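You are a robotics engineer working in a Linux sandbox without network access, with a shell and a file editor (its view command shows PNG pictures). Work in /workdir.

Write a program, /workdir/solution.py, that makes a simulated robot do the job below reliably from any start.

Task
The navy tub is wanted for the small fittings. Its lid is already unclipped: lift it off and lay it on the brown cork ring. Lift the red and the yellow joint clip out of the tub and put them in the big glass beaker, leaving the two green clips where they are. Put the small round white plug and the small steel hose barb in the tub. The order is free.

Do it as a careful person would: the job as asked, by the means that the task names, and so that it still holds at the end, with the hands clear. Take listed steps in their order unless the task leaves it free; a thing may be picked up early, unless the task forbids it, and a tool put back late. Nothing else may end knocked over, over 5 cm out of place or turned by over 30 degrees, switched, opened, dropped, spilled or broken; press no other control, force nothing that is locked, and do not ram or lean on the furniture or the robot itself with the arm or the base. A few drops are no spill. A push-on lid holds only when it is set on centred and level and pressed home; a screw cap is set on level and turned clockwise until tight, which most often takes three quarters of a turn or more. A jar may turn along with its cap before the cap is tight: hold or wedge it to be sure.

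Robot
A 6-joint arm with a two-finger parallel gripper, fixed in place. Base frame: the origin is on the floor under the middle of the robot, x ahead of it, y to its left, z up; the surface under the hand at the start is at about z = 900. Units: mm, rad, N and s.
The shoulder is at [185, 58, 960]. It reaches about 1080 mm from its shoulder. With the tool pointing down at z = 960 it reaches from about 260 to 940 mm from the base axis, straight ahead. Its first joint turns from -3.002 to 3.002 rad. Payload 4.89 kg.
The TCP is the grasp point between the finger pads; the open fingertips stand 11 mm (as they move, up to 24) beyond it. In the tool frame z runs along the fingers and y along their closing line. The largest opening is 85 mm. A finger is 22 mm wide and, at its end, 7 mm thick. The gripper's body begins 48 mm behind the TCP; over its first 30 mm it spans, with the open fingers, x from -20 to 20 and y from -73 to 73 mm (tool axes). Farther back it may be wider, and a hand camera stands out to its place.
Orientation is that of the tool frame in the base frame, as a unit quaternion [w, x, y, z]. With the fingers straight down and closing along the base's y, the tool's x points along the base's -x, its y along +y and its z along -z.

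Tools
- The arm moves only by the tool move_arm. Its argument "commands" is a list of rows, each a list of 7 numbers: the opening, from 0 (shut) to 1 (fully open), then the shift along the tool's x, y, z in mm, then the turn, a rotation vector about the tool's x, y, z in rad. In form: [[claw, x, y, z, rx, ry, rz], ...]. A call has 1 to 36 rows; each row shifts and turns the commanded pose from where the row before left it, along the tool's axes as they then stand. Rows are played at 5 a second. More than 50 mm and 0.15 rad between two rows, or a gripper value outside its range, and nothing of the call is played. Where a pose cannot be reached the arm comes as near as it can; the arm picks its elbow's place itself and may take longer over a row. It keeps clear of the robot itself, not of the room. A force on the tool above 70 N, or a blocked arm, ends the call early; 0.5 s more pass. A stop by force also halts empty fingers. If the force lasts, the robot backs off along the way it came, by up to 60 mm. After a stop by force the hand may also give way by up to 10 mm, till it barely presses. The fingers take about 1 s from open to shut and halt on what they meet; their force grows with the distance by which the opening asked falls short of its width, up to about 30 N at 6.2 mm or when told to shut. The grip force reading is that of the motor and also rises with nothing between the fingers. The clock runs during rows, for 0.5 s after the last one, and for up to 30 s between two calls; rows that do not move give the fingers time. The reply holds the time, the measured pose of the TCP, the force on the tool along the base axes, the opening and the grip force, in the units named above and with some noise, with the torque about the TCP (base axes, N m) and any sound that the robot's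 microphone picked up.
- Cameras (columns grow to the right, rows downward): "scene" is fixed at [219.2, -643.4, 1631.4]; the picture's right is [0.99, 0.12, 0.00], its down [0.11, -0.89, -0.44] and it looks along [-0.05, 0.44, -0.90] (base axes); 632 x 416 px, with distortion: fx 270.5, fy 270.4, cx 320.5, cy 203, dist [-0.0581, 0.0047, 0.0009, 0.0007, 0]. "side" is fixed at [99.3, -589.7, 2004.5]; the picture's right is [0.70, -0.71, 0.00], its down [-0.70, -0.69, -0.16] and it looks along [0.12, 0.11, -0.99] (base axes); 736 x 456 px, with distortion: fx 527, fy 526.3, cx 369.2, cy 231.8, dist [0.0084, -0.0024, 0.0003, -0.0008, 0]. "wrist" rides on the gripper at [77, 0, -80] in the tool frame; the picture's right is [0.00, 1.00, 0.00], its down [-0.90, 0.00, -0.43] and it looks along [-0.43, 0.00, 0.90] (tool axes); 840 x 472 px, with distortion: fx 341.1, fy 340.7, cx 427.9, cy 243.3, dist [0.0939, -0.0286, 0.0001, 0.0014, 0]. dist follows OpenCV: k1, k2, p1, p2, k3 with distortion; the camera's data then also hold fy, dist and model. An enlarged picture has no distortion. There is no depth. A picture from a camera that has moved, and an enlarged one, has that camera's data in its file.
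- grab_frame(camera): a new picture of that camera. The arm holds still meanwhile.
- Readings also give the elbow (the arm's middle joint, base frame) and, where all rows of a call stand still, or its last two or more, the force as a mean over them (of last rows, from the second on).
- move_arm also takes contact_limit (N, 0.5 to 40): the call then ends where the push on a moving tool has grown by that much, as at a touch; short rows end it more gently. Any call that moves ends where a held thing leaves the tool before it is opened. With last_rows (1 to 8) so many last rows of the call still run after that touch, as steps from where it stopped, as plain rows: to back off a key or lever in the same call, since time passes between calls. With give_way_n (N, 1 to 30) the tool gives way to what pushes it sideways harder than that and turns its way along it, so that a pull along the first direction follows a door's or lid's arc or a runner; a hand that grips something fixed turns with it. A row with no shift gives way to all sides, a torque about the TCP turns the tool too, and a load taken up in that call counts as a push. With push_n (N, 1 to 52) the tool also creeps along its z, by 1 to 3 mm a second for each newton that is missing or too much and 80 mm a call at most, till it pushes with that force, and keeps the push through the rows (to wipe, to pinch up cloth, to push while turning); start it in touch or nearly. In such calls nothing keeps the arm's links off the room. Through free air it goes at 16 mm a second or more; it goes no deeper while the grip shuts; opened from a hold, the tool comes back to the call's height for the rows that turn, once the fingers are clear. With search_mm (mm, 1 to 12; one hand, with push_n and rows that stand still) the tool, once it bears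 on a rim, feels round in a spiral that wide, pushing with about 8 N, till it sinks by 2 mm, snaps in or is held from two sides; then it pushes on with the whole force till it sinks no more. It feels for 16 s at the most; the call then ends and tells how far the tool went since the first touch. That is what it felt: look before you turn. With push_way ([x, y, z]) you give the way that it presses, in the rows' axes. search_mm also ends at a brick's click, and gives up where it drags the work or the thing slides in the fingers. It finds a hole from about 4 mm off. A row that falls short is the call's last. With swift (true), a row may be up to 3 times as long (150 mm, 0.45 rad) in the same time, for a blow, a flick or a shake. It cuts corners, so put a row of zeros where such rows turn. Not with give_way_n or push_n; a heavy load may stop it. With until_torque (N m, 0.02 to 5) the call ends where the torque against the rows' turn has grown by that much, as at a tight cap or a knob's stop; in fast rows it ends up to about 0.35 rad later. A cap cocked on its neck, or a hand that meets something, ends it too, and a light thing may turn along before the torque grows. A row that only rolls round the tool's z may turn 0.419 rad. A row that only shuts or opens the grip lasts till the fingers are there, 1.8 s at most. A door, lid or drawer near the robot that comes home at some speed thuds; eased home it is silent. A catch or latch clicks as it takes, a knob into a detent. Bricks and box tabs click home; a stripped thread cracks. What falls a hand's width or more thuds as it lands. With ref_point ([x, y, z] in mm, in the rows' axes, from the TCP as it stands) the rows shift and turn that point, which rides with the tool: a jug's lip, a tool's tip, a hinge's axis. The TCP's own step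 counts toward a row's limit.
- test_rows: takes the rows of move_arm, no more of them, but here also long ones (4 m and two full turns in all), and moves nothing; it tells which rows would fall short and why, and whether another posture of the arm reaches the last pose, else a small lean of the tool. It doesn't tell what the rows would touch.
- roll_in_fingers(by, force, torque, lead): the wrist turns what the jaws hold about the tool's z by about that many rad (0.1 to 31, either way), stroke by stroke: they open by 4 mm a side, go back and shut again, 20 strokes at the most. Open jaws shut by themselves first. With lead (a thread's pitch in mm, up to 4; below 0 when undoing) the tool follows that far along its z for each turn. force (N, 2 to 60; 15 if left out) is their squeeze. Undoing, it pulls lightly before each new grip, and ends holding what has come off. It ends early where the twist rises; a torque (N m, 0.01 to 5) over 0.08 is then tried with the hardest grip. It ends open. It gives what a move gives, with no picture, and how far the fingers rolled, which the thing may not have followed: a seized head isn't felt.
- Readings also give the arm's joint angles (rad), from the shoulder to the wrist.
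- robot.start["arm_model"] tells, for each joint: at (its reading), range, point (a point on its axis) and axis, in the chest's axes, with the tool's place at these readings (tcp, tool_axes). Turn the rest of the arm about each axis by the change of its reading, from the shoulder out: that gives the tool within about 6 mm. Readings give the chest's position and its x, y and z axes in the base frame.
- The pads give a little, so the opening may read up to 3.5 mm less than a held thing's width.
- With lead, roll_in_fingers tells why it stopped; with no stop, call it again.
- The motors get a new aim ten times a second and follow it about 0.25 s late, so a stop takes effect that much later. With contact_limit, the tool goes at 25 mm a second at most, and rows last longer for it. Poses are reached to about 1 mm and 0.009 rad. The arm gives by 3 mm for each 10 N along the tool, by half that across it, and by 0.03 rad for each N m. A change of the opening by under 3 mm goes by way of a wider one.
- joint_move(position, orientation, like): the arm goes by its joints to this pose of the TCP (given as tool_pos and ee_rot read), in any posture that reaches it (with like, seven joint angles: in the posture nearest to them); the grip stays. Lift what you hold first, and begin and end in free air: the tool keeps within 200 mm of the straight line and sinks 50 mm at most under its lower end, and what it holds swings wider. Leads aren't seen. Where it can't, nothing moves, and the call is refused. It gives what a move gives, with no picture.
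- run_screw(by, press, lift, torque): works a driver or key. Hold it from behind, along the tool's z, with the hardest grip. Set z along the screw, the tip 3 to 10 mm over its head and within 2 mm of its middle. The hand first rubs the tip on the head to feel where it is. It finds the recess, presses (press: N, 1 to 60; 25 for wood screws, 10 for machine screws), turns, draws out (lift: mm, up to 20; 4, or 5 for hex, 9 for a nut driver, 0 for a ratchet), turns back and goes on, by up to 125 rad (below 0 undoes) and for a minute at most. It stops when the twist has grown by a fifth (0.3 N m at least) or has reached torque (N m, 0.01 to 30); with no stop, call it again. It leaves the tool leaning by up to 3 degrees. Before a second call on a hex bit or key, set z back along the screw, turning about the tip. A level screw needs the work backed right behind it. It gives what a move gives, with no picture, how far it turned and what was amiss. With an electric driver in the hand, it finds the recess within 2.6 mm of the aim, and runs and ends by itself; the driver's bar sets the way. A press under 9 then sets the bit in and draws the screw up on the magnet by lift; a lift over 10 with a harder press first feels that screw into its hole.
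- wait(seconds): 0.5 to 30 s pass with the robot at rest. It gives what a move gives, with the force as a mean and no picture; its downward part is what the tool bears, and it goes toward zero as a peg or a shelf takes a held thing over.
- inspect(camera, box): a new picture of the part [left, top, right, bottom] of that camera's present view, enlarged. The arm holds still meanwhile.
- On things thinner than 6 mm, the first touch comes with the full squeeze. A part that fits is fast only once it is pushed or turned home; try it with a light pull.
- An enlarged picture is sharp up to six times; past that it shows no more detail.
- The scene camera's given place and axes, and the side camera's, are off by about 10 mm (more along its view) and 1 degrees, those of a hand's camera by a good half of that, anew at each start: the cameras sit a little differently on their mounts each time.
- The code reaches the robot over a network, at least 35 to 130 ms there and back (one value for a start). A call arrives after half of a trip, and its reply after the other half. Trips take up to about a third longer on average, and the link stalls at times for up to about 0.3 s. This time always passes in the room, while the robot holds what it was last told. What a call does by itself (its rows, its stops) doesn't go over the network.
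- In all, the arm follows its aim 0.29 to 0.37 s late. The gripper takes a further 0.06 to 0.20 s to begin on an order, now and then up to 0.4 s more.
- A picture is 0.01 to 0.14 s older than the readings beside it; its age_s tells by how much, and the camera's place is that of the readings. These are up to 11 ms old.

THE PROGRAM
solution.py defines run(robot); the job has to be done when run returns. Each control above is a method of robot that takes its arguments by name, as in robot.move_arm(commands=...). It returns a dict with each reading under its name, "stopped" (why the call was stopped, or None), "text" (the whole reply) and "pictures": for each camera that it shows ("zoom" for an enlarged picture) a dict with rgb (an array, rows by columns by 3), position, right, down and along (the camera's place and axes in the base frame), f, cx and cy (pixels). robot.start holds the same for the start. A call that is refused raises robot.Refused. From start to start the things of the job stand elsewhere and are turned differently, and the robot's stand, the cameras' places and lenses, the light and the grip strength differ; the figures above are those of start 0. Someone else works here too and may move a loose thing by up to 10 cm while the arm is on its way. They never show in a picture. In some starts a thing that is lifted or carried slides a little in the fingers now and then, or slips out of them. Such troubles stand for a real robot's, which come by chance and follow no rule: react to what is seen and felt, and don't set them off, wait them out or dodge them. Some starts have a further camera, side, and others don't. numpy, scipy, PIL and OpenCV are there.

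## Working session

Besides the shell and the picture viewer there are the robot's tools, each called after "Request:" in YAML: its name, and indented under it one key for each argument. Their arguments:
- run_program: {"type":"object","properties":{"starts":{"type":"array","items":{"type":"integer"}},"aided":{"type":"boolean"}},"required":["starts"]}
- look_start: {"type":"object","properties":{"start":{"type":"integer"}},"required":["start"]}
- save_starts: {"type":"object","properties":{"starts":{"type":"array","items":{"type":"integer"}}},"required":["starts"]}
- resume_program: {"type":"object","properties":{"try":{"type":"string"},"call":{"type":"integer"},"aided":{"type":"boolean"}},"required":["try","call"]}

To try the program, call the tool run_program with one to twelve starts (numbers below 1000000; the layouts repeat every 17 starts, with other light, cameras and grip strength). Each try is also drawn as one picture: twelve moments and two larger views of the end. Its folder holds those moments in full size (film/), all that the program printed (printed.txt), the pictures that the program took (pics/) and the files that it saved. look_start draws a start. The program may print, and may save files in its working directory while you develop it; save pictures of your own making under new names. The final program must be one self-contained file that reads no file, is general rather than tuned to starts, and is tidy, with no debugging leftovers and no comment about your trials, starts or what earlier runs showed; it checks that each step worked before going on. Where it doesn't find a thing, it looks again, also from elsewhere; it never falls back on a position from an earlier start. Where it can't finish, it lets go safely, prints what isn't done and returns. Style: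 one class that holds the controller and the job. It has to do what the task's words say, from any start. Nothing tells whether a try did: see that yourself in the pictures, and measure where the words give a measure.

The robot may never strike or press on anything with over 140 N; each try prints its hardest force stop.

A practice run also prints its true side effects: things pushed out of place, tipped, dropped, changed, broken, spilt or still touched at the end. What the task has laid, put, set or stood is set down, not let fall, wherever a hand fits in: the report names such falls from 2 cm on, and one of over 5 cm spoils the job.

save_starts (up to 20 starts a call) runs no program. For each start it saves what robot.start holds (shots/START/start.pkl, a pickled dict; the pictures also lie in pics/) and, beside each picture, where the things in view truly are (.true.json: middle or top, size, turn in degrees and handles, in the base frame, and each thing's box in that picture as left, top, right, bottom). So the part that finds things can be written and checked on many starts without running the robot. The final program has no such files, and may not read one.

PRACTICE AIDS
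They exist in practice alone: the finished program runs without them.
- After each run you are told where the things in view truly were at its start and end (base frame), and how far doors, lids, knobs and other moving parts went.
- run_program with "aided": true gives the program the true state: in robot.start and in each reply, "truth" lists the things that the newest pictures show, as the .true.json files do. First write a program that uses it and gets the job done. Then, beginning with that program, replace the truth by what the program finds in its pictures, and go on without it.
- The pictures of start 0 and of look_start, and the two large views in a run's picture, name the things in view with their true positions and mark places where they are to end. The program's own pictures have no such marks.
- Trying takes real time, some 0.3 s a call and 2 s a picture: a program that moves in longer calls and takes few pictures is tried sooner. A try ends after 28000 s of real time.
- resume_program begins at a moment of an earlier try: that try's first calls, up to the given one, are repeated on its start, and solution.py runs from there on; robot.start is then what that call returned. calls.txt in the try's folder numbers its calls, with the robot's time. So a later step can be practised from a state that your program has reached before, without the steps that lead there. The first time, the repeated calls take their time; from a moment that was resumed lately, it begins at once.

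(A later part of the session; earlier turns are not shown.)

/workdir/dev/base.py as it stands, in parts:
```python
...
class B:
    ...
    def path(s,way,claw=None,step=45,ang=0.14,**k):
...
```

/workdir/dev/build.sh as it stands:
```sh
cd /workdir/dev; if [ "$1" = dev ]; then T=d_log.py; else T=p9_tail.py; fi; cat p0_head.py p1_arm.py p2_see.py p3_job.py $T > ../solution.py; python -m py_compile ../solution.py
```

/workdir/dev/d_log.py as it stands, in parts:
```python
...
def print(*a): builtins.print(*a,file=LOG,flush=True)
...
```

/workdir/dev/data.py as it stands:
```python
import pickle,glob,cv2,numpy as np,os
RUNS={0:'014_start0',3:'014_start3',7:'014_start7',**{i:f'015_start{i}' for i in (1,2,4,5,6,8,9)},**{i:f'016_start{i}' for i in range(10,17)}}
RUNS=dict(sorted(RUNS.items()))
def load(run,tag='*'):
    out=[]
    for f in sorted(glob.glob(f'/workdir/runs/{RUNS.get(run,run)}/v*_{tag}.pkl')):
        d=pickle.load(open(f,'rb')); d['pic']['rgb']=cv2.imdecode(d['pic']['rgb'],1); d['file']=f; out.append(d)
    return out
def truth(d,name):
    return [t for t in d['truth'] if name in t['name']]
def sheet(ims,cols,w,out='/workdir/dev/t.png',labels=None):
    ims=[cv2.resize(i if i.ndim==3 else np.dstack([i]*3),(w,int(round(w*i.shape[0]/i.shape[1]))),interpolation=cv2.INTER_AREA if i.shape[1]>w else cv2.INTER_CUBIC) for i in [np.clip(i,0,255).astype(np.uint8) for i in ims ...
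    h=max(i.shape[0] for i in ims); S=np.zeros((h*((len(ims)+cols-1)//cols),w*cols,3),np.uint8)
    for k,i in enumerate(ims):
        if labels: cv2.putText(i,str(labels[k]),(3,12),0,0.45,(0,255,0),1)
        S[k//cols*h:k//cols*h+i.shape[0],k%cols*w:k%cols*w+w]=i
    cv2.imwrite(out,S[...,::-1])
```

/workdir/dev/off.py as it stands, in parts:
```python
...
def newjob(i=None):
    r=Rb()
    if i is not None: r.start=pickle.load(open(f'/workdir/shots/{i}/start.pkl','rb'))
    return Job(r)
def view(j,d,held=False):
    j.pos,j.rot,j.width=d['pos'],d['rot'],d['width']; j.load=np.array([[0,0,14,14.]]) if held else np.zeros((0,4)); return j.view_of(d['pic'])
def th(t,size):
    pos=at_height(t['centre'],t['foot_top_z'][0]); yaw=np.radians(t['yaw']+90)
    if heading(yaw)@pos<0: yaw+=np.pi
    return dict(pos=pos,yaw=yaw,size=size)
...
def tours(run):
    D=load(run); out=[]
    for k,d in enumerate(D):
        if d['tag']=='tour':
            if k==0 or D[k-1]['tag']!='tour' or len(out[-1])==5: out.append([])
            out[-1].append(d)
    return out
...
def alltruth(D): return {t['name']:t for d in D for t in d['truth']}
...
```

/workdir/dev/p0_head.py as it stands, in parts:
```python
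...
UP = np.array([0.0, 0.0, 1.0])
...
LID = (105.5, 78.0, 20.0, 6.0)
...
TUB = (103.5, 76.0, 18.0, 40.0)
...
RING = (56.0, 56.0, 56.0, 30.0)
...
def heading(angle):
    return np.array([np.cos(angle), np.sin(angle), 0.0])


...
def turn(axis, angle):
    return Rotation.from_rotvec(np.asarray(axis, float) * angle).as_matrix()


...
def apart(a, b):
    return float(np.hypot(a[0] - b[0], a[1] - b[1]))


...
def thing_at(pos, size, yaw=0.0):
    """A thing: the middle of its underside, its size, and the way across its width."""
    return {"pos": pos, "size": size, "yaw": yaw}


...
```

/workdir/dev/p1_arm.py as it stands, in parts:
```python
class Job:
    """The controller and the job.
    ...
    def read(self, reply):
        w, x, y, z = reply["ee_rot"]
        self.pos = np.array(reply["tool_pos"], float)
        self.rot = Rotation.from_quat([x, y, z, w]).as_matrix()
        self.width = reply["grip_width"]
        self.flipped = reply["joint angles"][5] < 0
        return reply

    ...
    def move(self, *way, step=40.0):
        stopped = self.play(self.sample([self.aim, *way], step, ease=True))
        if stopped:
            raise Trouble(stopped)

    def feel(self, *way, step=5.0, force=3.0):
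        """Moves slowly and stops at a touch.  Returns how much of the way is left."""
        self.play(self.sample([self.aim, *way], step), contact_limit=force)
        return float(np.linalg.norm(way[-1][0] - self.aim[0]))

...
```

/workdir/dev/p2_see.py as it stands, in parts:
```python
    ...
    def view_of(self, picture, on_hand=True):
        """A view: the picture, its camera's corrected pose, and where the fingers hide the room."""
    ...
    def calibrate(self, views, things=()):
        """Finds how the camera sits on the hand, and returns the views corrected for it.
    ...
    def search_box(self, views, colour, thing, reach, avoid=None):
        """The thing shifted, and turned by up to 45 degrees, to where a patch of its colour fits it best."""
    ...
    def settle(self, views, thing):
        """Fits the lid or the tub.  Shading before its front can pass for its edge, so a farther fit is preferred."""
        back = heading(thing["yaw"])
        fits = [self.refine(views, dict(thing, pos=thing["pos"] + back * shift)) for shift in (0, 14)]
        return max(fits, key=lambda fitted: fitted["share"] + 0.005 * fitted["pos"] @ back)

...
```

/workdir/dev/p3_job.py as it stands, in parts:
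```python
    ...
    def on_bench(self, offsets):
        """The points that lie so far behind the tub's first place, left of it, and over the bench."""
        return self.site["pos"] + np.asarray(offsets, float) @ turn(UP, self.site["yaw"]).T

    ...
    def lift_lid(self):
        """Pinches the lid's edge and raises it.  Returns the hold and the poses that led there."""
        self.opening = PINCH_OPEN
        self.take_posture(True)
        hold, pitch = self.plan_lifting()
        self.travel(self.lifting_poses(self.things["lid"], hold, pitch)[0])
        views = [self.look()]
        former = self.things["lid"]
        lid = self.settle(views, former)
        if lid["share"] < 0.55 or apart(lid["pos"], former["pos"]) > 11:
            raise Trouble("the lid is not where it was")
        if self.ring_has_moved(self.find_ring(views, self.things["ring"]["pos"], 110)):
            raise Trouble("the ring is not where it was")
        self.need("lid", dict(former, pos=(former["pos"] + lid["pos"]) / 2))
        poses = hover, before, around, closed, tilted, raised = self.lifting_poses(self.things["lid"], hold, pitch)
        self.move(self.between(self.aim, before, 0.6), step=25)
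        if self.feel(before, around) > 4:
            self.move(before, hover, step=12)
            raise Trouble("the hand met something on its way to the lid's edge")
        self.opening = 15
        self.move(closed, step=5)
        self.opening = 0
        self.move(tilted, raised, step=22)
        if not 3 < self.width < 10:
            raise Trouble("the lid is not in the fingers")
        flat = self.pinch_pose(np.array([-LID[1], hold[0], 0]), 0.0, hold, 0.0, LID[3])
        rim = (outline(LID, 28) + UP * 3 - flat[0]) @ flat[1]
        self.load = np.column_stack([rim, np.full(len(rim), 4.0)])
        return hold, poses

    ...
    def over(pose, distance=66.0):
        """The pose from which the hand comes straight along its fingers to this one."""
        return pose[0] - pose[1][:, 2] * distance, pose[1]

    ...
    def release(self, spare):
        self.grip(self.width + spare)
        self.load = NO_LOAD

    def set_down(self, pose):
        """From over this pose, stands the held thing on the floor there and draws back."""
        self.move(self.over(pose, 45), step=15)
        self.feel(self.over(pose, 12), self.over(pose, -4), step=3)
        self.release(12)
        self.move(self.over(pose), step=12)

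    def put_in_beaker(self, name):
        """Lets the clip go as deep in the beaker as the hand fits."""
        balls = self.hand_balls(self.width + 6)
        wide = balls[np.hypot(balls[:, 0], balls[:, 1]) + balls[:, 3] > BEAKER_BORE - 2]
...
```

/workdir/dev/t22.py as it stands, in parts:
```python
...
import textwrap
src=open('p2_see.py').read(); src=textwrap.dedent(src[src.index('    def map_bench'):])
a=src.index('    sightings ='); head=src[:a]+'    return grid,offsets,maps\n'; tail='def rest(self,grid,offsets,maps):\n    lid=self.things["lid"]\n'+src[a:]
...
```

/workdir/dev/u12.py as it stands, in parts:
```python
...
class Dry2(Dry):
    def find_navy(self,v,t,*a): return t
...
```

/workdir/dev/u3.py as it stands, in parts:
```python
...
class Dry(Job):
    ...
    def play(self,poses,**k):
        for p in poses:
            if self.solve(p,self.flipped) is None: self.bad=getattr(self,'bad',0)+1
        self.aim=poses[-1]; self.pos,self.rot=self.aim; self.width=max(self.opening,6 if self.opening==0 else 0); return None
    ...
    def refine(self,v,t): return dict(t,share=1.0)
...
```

```bash
cd /workdir/dev; cat > u14.py <<'EOF'
from off import *
runs=[os.path.basename(r) for r in sorted(glob.glob('/workdir/runs/02[014]_*'))][int(sys.argv[1])::2]
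def mk(shifts):
    def settle(self, views, thing):
        back = heading(thing["yaw"])
        fits = [self.refine(views, dict(thing, pos=thing["pos"] + back * shift)) for shift in shifts]
        return max(fits, key=lambda fitted: fitted["share"] + 0.005 * fitted["pos"] @ back)
    return settle
for r in runs:
    out=[]
    TT=tours(r); T=TT[0]; A=alltruth(T); tl=th(A['navy tub lid'],LID); R=turn(UP,tl['yaw'])
    j=newjob(); V=[view(j,d) for d in T]; j.site=T[0]['site']; j.things['lid']=T[0]['things']['lid']; front=j.on_bench((-350,-130,0))
    V=j.calibrate(V); ring=j.search_box(V,'cork',thing_at(front,RING),480)
    lid=j.search_box(V,'navy',j.things['lid'],150)
    out.append(('site',((j.things['lid']['pos']-tl['pos'])@R)[:2].round(),'box',((lid['pos']-tl['pos'])@R)[:2].round()))
    V=j.calibrate(V,(lid,ring))
    for shifts in ((0,14),(0,14,28)):
        Job.settle=mk(shifts)
        l=j.find_navy(V,j.things['lid'],150); out.append((((l['pos']-tl['pos'])@R)[:2].round(1),round(l['share'],2)))
    d=load(r,'lift_lid')[0]; j.things=d['things']; j.pos,j.rot,j.width,j.load=d['pos'],d['rot'],d['width'],d['load']; v=j.view_of(d['pic'])
    tl=th(truth(d,'tub lid')[0],LID)
    for dn in (-14,0,8):
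        f=j.settle([v],dict(tl,pos=tl['pos']+heading(tl['yaw'])*dn)); out.append(f"{((f['pos']-tl['pos'])@R)[0]:.0f}/{f['share']:.2f}")
    print(r,*out,flush=True)
EOF
(python u14.py 0 > a.txt 2>&1 &) ; python u14.py 1 > b.txt 2>&1; sleep 15; cat a.txt b.txt | sed 's/array//g' | sort
```

```text
020_start23 ('site', ([ -4., -13.]), 'box', ([-43.,  -3.])) (([ 0.3, -2.3]), 1.0) (([ 0.3, -2.3]), 1.0) 0/0.88 0/0.88 0/0.88
020_start27 ('site', ([ 6., -0.]), 'box', ([-54.,  -0.])) (([ 0. , -0.8]), 1.0) (([ 0. , -0.8]), 1.0) -1/0.82 -1/0.82 -1/0.82
020_start28 ('site', ([1., 5.]), 'box', ([-49.,   0.])) (([ 0.7, -0.5]), 1.0) (([ 0.7, -0.5]), 1.0) 1/1.00 1/1.00 1/1.00
020_start29 ('site', ([-9.,  0.]), 'box', ([-19.,   0.])) (([-0.1, -1.3]), 0.97) (([-0.1, -1.3]), 0.97) -1/0.85 -1/0.85 -1/0.85
020_start30 ('site', ([1., 4.]), 'box', ([-9.,  1.])) (([ 0.6, -0.3]), 0.99) (([ 0.6, -0.4]), 0.99) 1/0.88 1/0.88 1/0.88
020_start31 ('site', ([ 1., -0.]), 'box', ([-59.,  -5.])) (([-0. ,  0.9]), 0.97) (([0.3, 0.8]), 0.97) -0/1.00 -0/1.00 -0/1.00
020_start32 ('site', ([ 8., -2.]), 'box', ([-13.,  -2.])) (([0.1, 0.7]), 1.0) (([0.1, 0.7]), 1.0) -0/1.00 -0/1.00 -0/1.00
020_start33 ('site', ([ 5., 15.]), 'box', ([-20.,  -3.])) (([ 0.3, -1.4]), 0.97) (([ 0.3, -1.4]), 0.97) -0/0.95 -0/0.95 -0/0.95
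021_start34 ('site', ([ -4., -14.]), 'box', ([-14.,  -3.])) (([ 0.4, -0.4]), 1.0) (([ 0.4, -0.4]), 1.0) -1/1.00 -1/1.00 -1/1.00
021_start35 ('site', ([-9., -6.]), 'box', ([-55.,   4.])) (([1.4, 0.1]), 0.95) (([1.4, 0.1]), 0.95) 0/0.80 0/0.80 0/0.80
021_start36 ('site', ([ 6., -5.]), 'box', ([-14.,  -0.])) (([ 0., -2.]), 0.98) (([ 0., -2.]), 0.98) -1/0.93 -1/0.93 -1/0.93
021_start37 ('site', ([15.,  5.]), 'box', ([-24., -13.])) (([-0.4,  1.4]), 0.98) (([-0.4,  1.4]), 0.98) -1/0.82 -1/0.82 -1/0.82
021_start38 ('site', ([  0., -17.]), 'box', ([-53.,   1.])) (([-0.3,  0.9]), 0.99) (([0.1, 1. ]), 0.99) -1/0.90 -1/0.90 -1/0.90
021_start39 ('site', ([14.,  4.]), 'box', ([-50.,  -3.])) (([ 0.4, -1.7]), 0.99) (([ 0.4, -1.7]), 0.99) 0/1.00 0/1.00 0/1.00
021_start40 ('site', ([ 0., -3.]), 'box', ([-14.,  -3.])) (([-0.8, -0.5]), 0.98) (([-0.7, -0.6]), 0.98) -1/1.00 -1/1.00 -1/1.00
021_start41 ('site', ([3., 8.]), 'box', ([-53.,   1.])) (([1.4, 0.4]), 1.0) (([ 2.3, -0.3]), 1.0) 1/1.00 1/1.00 1/1.00
021_start46 ('site', ([-4., -5.]), 'box', ([-54.,  -5.])) (([ 1.2, -0.8]), 0.97) (([ 1.2, -0.8]), 0.97) -1/0.75 -1/0.75 -1/0.75
021_start47 ('site', ([-9.,  1.]), 'box', ([-55.,  -3.])) (([0.6, 0.2]), 0.98) (([0.6, 0.2]), 0.98) -1/0.95 -1/0.95 -1/0.95
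021_start48 ('site', ([ -4., -15.]), 'box', ([-14.,  -5.])) (([1.1, 1.2]), 0.98) (([1.1, 1.2]), 0.98) -0/1.00 -0/1.00 -0/1.00
021_start49 ('site', ([-10.,  -6.]), 'box', ([-49.,  -2.])) (([ 0., -0.]), 1.0) (([ 0., -0.]), 1.0) -1/0.97 -1/0.97 -1/0.97
024_start37 ('site', ([15., 12.]), 'box', ([-31., -13.])) (([0.9, 2.1]), 0.97) (([0.9, 2.1]), 0.97) -1/0.82 -1/0.82 -1/0.82
024_start42 ('site', ([1., 0.]), 'box', ([-54.,  -5.])) (([1.5, 0.7]), 0.96) (([1.5, 0.7]), 0.96) 0/1.00 0/1.00 0/1.00
024_start43 ('site', ([ 0., -3.]), 'box', ([-49.,  -3.])) (([-0.2, -0.3]), 0.99) (([-0.2, -0.2]), 0.99) -1/0.97 -1/0.97 -1/0.97
024_start44 ('site', ([ 1., 10.]), 'box', ([-19.,  -5.])) (([-0.2, -1. ]), 0.99) (([-0.2, -1. ]), 0.99) -0/0.85 -0/0.85 -0/0.85
024_start45 ('site', ([ 1., -5.]), 'box', ([-19.,   5.])) (([-0.2,  0.6]), 0.93) (([1.2, 1.7]), 0.93) -1/1.00 -1/1.00 -1/1.00
024_start50 ('site', ([-2.,  1.]), 'box', ([-55.,  -3.])) (([ 1. , -0.8]), 0.99) (([ 1. , -0.8]), 0.99) 1/0.95 1/0.95 1/0.95
024_start51 ('site', ([7., 4.]), 'box', ([-11.,   1.])) (([-0.3,  0.4]), 0.99) (([-0.3,  0.4]), 0.99) -1/1.00 -1/1.00 -1/1.00
024_start52 ('site', ([  5., -21.]), 'box', ([-13.,  -3.])) (([ 0.8, -1. ]), 0.73) (([ 0.8, -1. ]), 0.73) 1/0.80 1/0.80 1/0.80
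024_start53 ('site', ([ 6., 20.]), 'box', ([-9.,  0.])) (([-1. , -0.9]), 0.96) (([-1. , -0.9]), 0.96) -1/0.90 -1/0.90 -1/0.90
024_start54 ('site', ([8., 5.]), 'box', ([-6., -2.])) (([-0.8, -0.1]), 1.0) (([-0.8, -0.1]), 1.0) -0/0.80 -0/0.80 -0/0.80
024_start55 ('site', ([-11.,  -7.]), 'box', ([-50.,  -3.])) (([-11.8,  -1.3]), 0.97) (([-0.3, -1.4]), 0.98) -0/0.97 -0/0.97 -0/0.95
024_start56 ('site', ([ -0., -10.]), 'box', ([-57.,  -3.])) (([0.1, 1.3]), 0.99) (([0.1, 1.3]), 0.99) -1/1.00 -1/1.00 -1/1.00
```

```bash
cd /workdir/dev; python - <<'EOF'
import re
p=open('p2_see.py').read()
p=p.replace('for shift in (0, 14)]','for shift in (0, 14, 28)]')
open('p2_see.py','w').write(p)
p=open('p3_job.py').read()
p=p.replace('apart(lid["pos"], former["pos"]) > 11:','apart(lid["pos"], former["pos"]) > 15:')
p=p.replace('pos=(former["pos"] + lid["pos"]) / 2))','pos=0.25 * former["pos"] + 0.75 * lid["pos"]))')
p=p.replace('''        """From over this pose, stands the held thing on the floor there and draws back."""
        self.move(self.over(pose, 45), step=15)
        self.feel(self.over(pose, 12), self.over(pose, -4), step=3)
        self.release(12)
''','''        """From over this pose, stands the held thing on the floor there and draws back.

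        The hand eases off first, so that the opening fingers do not rub on the floor.
        """
        self.move(self.over(pose, 45), step=15)
        self.feel(self.over(pose, 12), self.over(pose, -4), step=3)
        self.play([(self.aim[0] + UP * (1.5 + 6 * abs(pose[1][2, 1])), self.aim[1])])
        self.release(12)
''')
open('p3_job.py','w').write(p)
EOF
grep -h "^Trouble" ../runs/02[014]_*/log.txt | sort | uniq -c | sort -rn; grep -h -A3 "put_in_tub set_down feel" ../runs/024_start45/log.txt | head -30; cat ev.sh
```

```text
      7 Trouble: there is no free way.
      4 Trouble: the barb is not in the fingers.
      2 Trouble: the yellow clip is not in the fingers.
      2 Trouble: the red clip is not in the fingers.
      2 Trouble: the lid is not where it was.
      2 Trouble: stopped in row 8: the held thing left the tool; the commanded pose is now the measured one.
      2 Trouble: stopped in row 7: the held thing left the tool; the commanded pose is now the measured one.
      2 Trouble: stopped in row 17: the held thing left the tool; the commanded pose is now the measured one.
      1 Trouble: there is no room for the lid on the ring.
      1 Trouble: the plug is not in the fingers.
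      1 Trouble: the fingers met something on their way down to the red clip.
      1 Trouble: the arm fell short.
      1 Trouble: stopped in row 11: the held thing left the tool; the commanded pose is now the measured one.
. 156.1 put_in_tub set_down feel [857. -64. 931.] e [-0.9 -0.1  3.4] 4 ask 0 w 20.8 F [0.5, -0.4, 0.9]
. 157.2 set_down release grip [857. -64. 931.] e [0. 0. 0.] 0 ask 33 w 32.9 F [-0.1, -0.2, -0.1]
. 159.8 put_in_tub set_down move [851. -63. 996.] e [ 0.3  0.4 -1.2] 6 ask 33 w 32.9 F [1.1, 0.4, 0.1]
. 161.5 look_in_tub travel move [881. -77. 999.] e [ 0.8  0.4 -0.6] 8 ask 85 w 85.7 F [0.4, -0.2, -0.3]
--
. 188.6 put_in_tub set_down feel [914. -90. 933.] e [0.3 0.3 0.6] 7 ask 0 w 26.8 F [0.9, -0.7, 2.4]
. 189.7 set_down release grip [914. -90. 934.] e [0.2 0.3 0.9] 6 ask 39 w 38.9 F [0.4, -0.1, 2.8]
. 192.2 put_in_tub set_down move [890. -87. 997.] e [-0.4  0.4 -1. ] 7 ask 39 w 38.9 F [-0.8, 0.5, -0.6]
. 194.6 look_in_tub travel move [ 879.  -78. 1000.] e [0.4 0.  0.3] 8 ask 85 w 84.7 F [0.6, -0.6, 0.4]
for d in "$@"; do echo "== $d $(grep END $d/log.txt | cut -c1-12) rounds $(grep -c ROUND $d/log.txt)"; grep -v '^\. ' $d/log.txt | grep -E 'STOP|SOUND|Trouble|Not done|left out|route gap|Error|\(moved|ERR ([7-9]|[0-9][0-9]+)\.' | grep -v 'fittings\|find_site\|Trouble: .*held thing\|set_down.*force on the tool changed\|lay_lid.*force on the tool changed' | sed 's/; the commanded pose[^[]*/ /; s/stopped in row [0-9]*: //; s/the force on the tool changed by as much as was asked/TOUCH/' | cut -c1-150; done
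```

```bash
cd /workdir/dev; cat > u15.py <<'EOF'
from off import *
# close lid fit + tub fits with three shifts
runs=[os.path.basename(r) for r in sorted(glob.glob('/workdir/runs/02[014]_*'))][int(sys.argv[1])::2]
for r in runs:
    out=[]
    j=newjob()
    for tag in ('lift_lid','look_in_tub','put_in_tub'):
        for d in load(r,tag):
            j.mount=d['mount']; j.things=dict(d['things']); j.pos,j.rot,j.width,j.load=d['pos'],d['rot'],d['width'],d['load']; v=j.view_of(d['pic'])
            if tag=='lift_lid':
                t=truth(d,'tub lid'); 
                if not t: continue
                tl=th(t[0],LID); f=j.settle([v],j.things['lid'])
            else:
                t=truth(d,'clip tub')
                if not t: continue
                tl=th(t[0],TUB); f=j.find_navy([v],j.things['tub'],120,j.things['lid'])
            R=turn(UP,tl['yaw'])
            out.append(f"{tag[:3]}"+("None" if f is None else "%.0f,%.0f/%.2f"%(*((f['pos']-tl['pos'])@R)[:2],f['share'])))
    print(r,*out,flush=True)
EOF
(python u15.py 0 > a.txt 2>&1 &) ; python u15.py 1 > b.txt 2>&1; sleep 8; cat a.txt b.txt | sort | cut -c1-200
```

```text
020_start23 lif0,2/0.88 lif0,1/1.00 loo-1,-1/1.00 loo-2,-1/0.98 loo-2,-0/1.00 loo-1,-1/1.00 loo-1,-1/1.00 loo-1,-0/1.00 loo-1,-1/0.98 put0,-1/1.00 put-3,-0/0.94
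020_start27 lif-1,2/0.82 loo-1,0/0.97 loo0,0/1.00 loo-1,0/0.97 loo-1,0/0.98 loo-2,0/0.98 put0,0/1.00 put0,0/1.00
020_start28 lif0,2/1.00 loo-2,-0/0.95 loo-2,-0/0.95 loo-1,0/0.97 loo-1,-0/0.97 loo-1,0/0.98 loo-1,0/0.97 loo-1,0/0.97 put0,0/1.00 put-1,-1/1.00
020_start29 lif-1,-0/0.85 loo-0,0/1.00 loo-1,0/1.00 loo-1,0/1.00 loo-0,0/1.00 loo-0,0/1.00 put0,-0/1.00 put-1,0/1.00
020_start30 lif1,3/0.90 loo-0,0/1.00 loo-1,0/1.00 loo-1,0/0.97 loo-1,-0/0.97 loo-1,0/0.98 loo-1,0/0.97 put0,0/1.00 put0,0/0.91
020_start31 lif-1,1/1.00 lif0,1/0.98 lif-0,2/0.96 lif-1,1/0.98 lif-0,2/0.98 lif-1,1/0.98
020_start32 lif-0,2/1.00 loo-1,0/1.00 loo-2,0/0.97 loo-2,0/0.97 loo-1,0/0.98 loo-2,0/0.97 loo-1,0/0.97 put-1,0/1.00 put-2,0/0.96
020_start33 lif-0,0/1.00 loo-0,-0/1.00 loo-0,-0/1.00 loo-0,0/1.00 loo-0,0/1.00 loo-0,0/1.00 put-0,-0/1.00 put0,-0/1.00
021_start34 lif-0,1/1.00 lif-0,2/0.78 loo-1,-0/0.97 loo-1,-0/0.98 loo-1,-0/1.00 loo-1,-0/0.98 loo-1,-0/1.00 put1,-0/1.00 put1,0/1.00
021_start35 lif0,4/0.80 loo-1,-0/1.00 loo-1,-0/1.00 loo-1,-0/1.00 loo-1,-0/1.00 loo-1,-0/1.00 loo-1,-0/0.97 put-0,-0/1.00 put0,-1/1.00
021_start36 lif-1,1/0.93 loo-0,-0/1.00 loo-0,0/1.00 loo-0,-0/1.00 loo0,-0/1.00 loo-0,0/1.00 put0,-0/1.00 put-1,-0/1.00
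021_start37 lif-1,5/0.82 loo-3,0/0.98 loo-2,0/1.00 loo-2,1/1.00 loo-2,0/1.00 loo-1,1/1.00 put-0,1/1.00 put-2,1/0.95
021_start38 lif-1,5/0.90 loo-1,0/0.94 loo-1,1/0.94 loo-0,0/0.97 loo-1,1/0.94 loo-1,1/0.91 loo-2,1/0.91 loo-1,1/0.95 put-2,-0/0.95 put1,1/1.00
021_start39 lif0,1/1.00 loo0,0/1.00 loo-0,-0/0.97 loo0,0/1.00 loo-0,0/1.00 loo0,1/1.00 put1,-0/1.00 put1,-0/0.98
021_start40 lif-1,1/1.00 loo-2,0/0.97 loo-1,0/0.97 loo-2,0/0.95 loo-2,0/0.97 loo-2,0/0.97 put0,-0/1.00 put-2,0/0.95
021_start41 lif1,2/1.00 loo0,-0/0.98 loo-0,-0/0.98 loo-0,0/0.97 loo-0,-0/0.98 loo-0,1/0.97 put1,-1/1.00 put1,0/1.00
021_start46 lif-1,1/0.75 loo-0,0/1.00 loo0,1/1.00 loo0,0/1.00 loo0,0/1.00 loo-0,0/1.00 put0,0/1.00 put-1,1/1.00
021_start47 lif-0,1/0.97 loo-1,0/1.00 loo-1,0/1.00 loo-1,0/1.00 loo-1,0/1.00 loo-0,0/1.00 put0,0/1.00 put-1,-0/1.00
021_start48 lif-0,3/1.00 loo-1,0/0.95 loo-0,0/1.00 loo-1,0/0.94 loo-0,0/1.00 loo-1,0/0.94 put0,0/1.00 put-2,0/0.96
021_start49 lif-1,1/0.97 loo-1,0/0.97 loo-1,0/0.97 loo-1,0/0.98 loo-1,0/0.98 loo-1,1/0.98 loo-1,0/0.95 loo-2,0/0.98 put1,0/1.00 put-0,1/1.00
024_start37 lif-1,4/0.82 loo-1,1/1.00 loo-1,1/1.00 loo-2,1/1.00 loo-1,1/1.00 loo-2,1/1.00 put0,1/1.00 put-1,1/1.00
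024_start42 lif0,3/1.00 loo-1,0/0.95 loo-1,0/0.97 loo-1,-0/0.97 loo-1,-0/0.95 loo-1,-0/0.97 loo-1,-0/0.97 put0,0/1.00 put-1,1/1.00
024_start43 lif-1,3/0.97 loo-3,0/0.98 loo-3,0/0.98 loo-4,0/0.98 loo-3,0/1.00 loo-3,0/0.98 loo-2,1/0.98 loo-3,0/0.98 put1,-0/1.00 put-4,0/0.82
024_start44 lif-0,1/0.85 loo-1,-0/0.97 loo-1,-0/0.95 loo-1,-1/0.95 loo-1,-0/0.93 loo-1,-0/0.92 put1,-0/1.00 put0,0/0.98
024_start45 lif-1,1/1.00 loo-0,0/1.00 loo-0,0/1.00 loo-0,0/1.00 loo-2,0/0.97 loo-1,-0/1.00 loo-0,-0/1.00 loo-1,-0/1.00 put-1,0/1.00 put-2,0/0.97
024_start50 lif1,3/0.95 loo-1,-0/0.93 loo-1,-0/0.95 loo-1,-1/0.97 loo-1,-0/0.97 loo-1,-0/0.97 put0,-1/1.00 put-0,-0/1.00
024_start51 lif-1,1/1.00 loo-2,-0/0.95 loo-1,-0/0.95 loo-1,-0/0.95 loo-1,-0/0.95 loo-1,-0/0.97 put1,-0/1.00 put0,-0/0.97
024_start52 lif1,2/0.80 loo-0,-1/1.00 loo-1,-1/0.96 loo-1,-1/0.95 loo-1,-2/0.95 loo-1,-1/0.95 loo-1,-1/0.95 put0,-1/1.00 put-1,-1/1.00
024_start53 lif-1,3/0.90 loo-1,-1/0.95 loo-2,-1/0.95 loo-1,-1/0.95 loo-1,-1/0.95 loo-1,-1/0.97 put-0,-1/1.00 put-0,0/0.95
024_start54 lif0,1/0.80 loo-3,0/0.97 loo-3,-0/0.97 loo-3,0/0.97 loo-3,0/0.98 loo-3,-0/0.97 put-0,-0/1.00 put-3,0/0.96
024_start55 lif-0,1/0.97 lif0,1/1.00 lif0,1/0.98 loo-1,-1/0.95 loo-1,-1/0.94 loo-1,-1/0.95 loo-1,-1/0.95 loo-2,0/0.95 put1,-1/1.00 put-0,-0/0.93
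024_start56 lif-1,2/1.00 loo-1,0/0.95 loo-1,0/0.95 loo-1,-0/0.95 loo-1,0/0.97 loo-1,-0/0.95 put3,-0/1.00 put-1,-0/0.95
```

```bash
cd /workdir/dev; grep -c "no free way" ../runs/02[0-4]_*/log.txt | grep -v ':0'; grep -c "fell short" ../runs/02[0-4]_*/log.txt | grep -v ':0'; bash build.sh dev; awk 'length>120' p0_head.py p1_arm.py p2_see.py p3_job.py; timeout 500 python u12.py 0 6 2>&1 | tail -8
```

```text
../runs/020_start31/log.txt:6
../runs/021_start34/log.txt:1
../runs/021_start37/log.txt:2
0 0 ok {'ring': [-180, 40], 'beaker': [-428, -412], 'plug': [-490, -236], 'barb': [-407, -87]} route 18 grasp [8, 10, 71, 117] bad 0 3s
1 1 ok {'ring': [-205, 55], 'beaker': [-380, -244], 'plug': [-390, 124], 'barb': [-354, -67]} route 23 grasp [7, 8, 83, 43] bad 0 2s
2 2 ok {'ring': [-268, -22], 'beaker': [-470, -165], 'plug': [-470, 21], 'barb': [-506, -65]} route 11 grasp [8, 10, 35, 8] bad 0 3s
3 3 ok {'ring': [-199, -145], 'beaker': [-421, -205], 'plug': [-516, 40], 'barb': [-323, 87]} route 16 grasp [6, 9, 152, 85] bad 0 4s
4 4 ok {'ring': [-230, -29], 'beaker': [-452, -213], 'plug': [-448, -4], 'barb': [-513, 92]} route 18 grasp [8, 10, 69, 158] bad 0 3s
5 5 ok {'ring': [-305, -60], 'beaker': [-343, -330], 'plug': [-536, 86], 'barb': [-398, 157]} route 18 grasp [8, 10, 111, 61] bad 0 2s
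```

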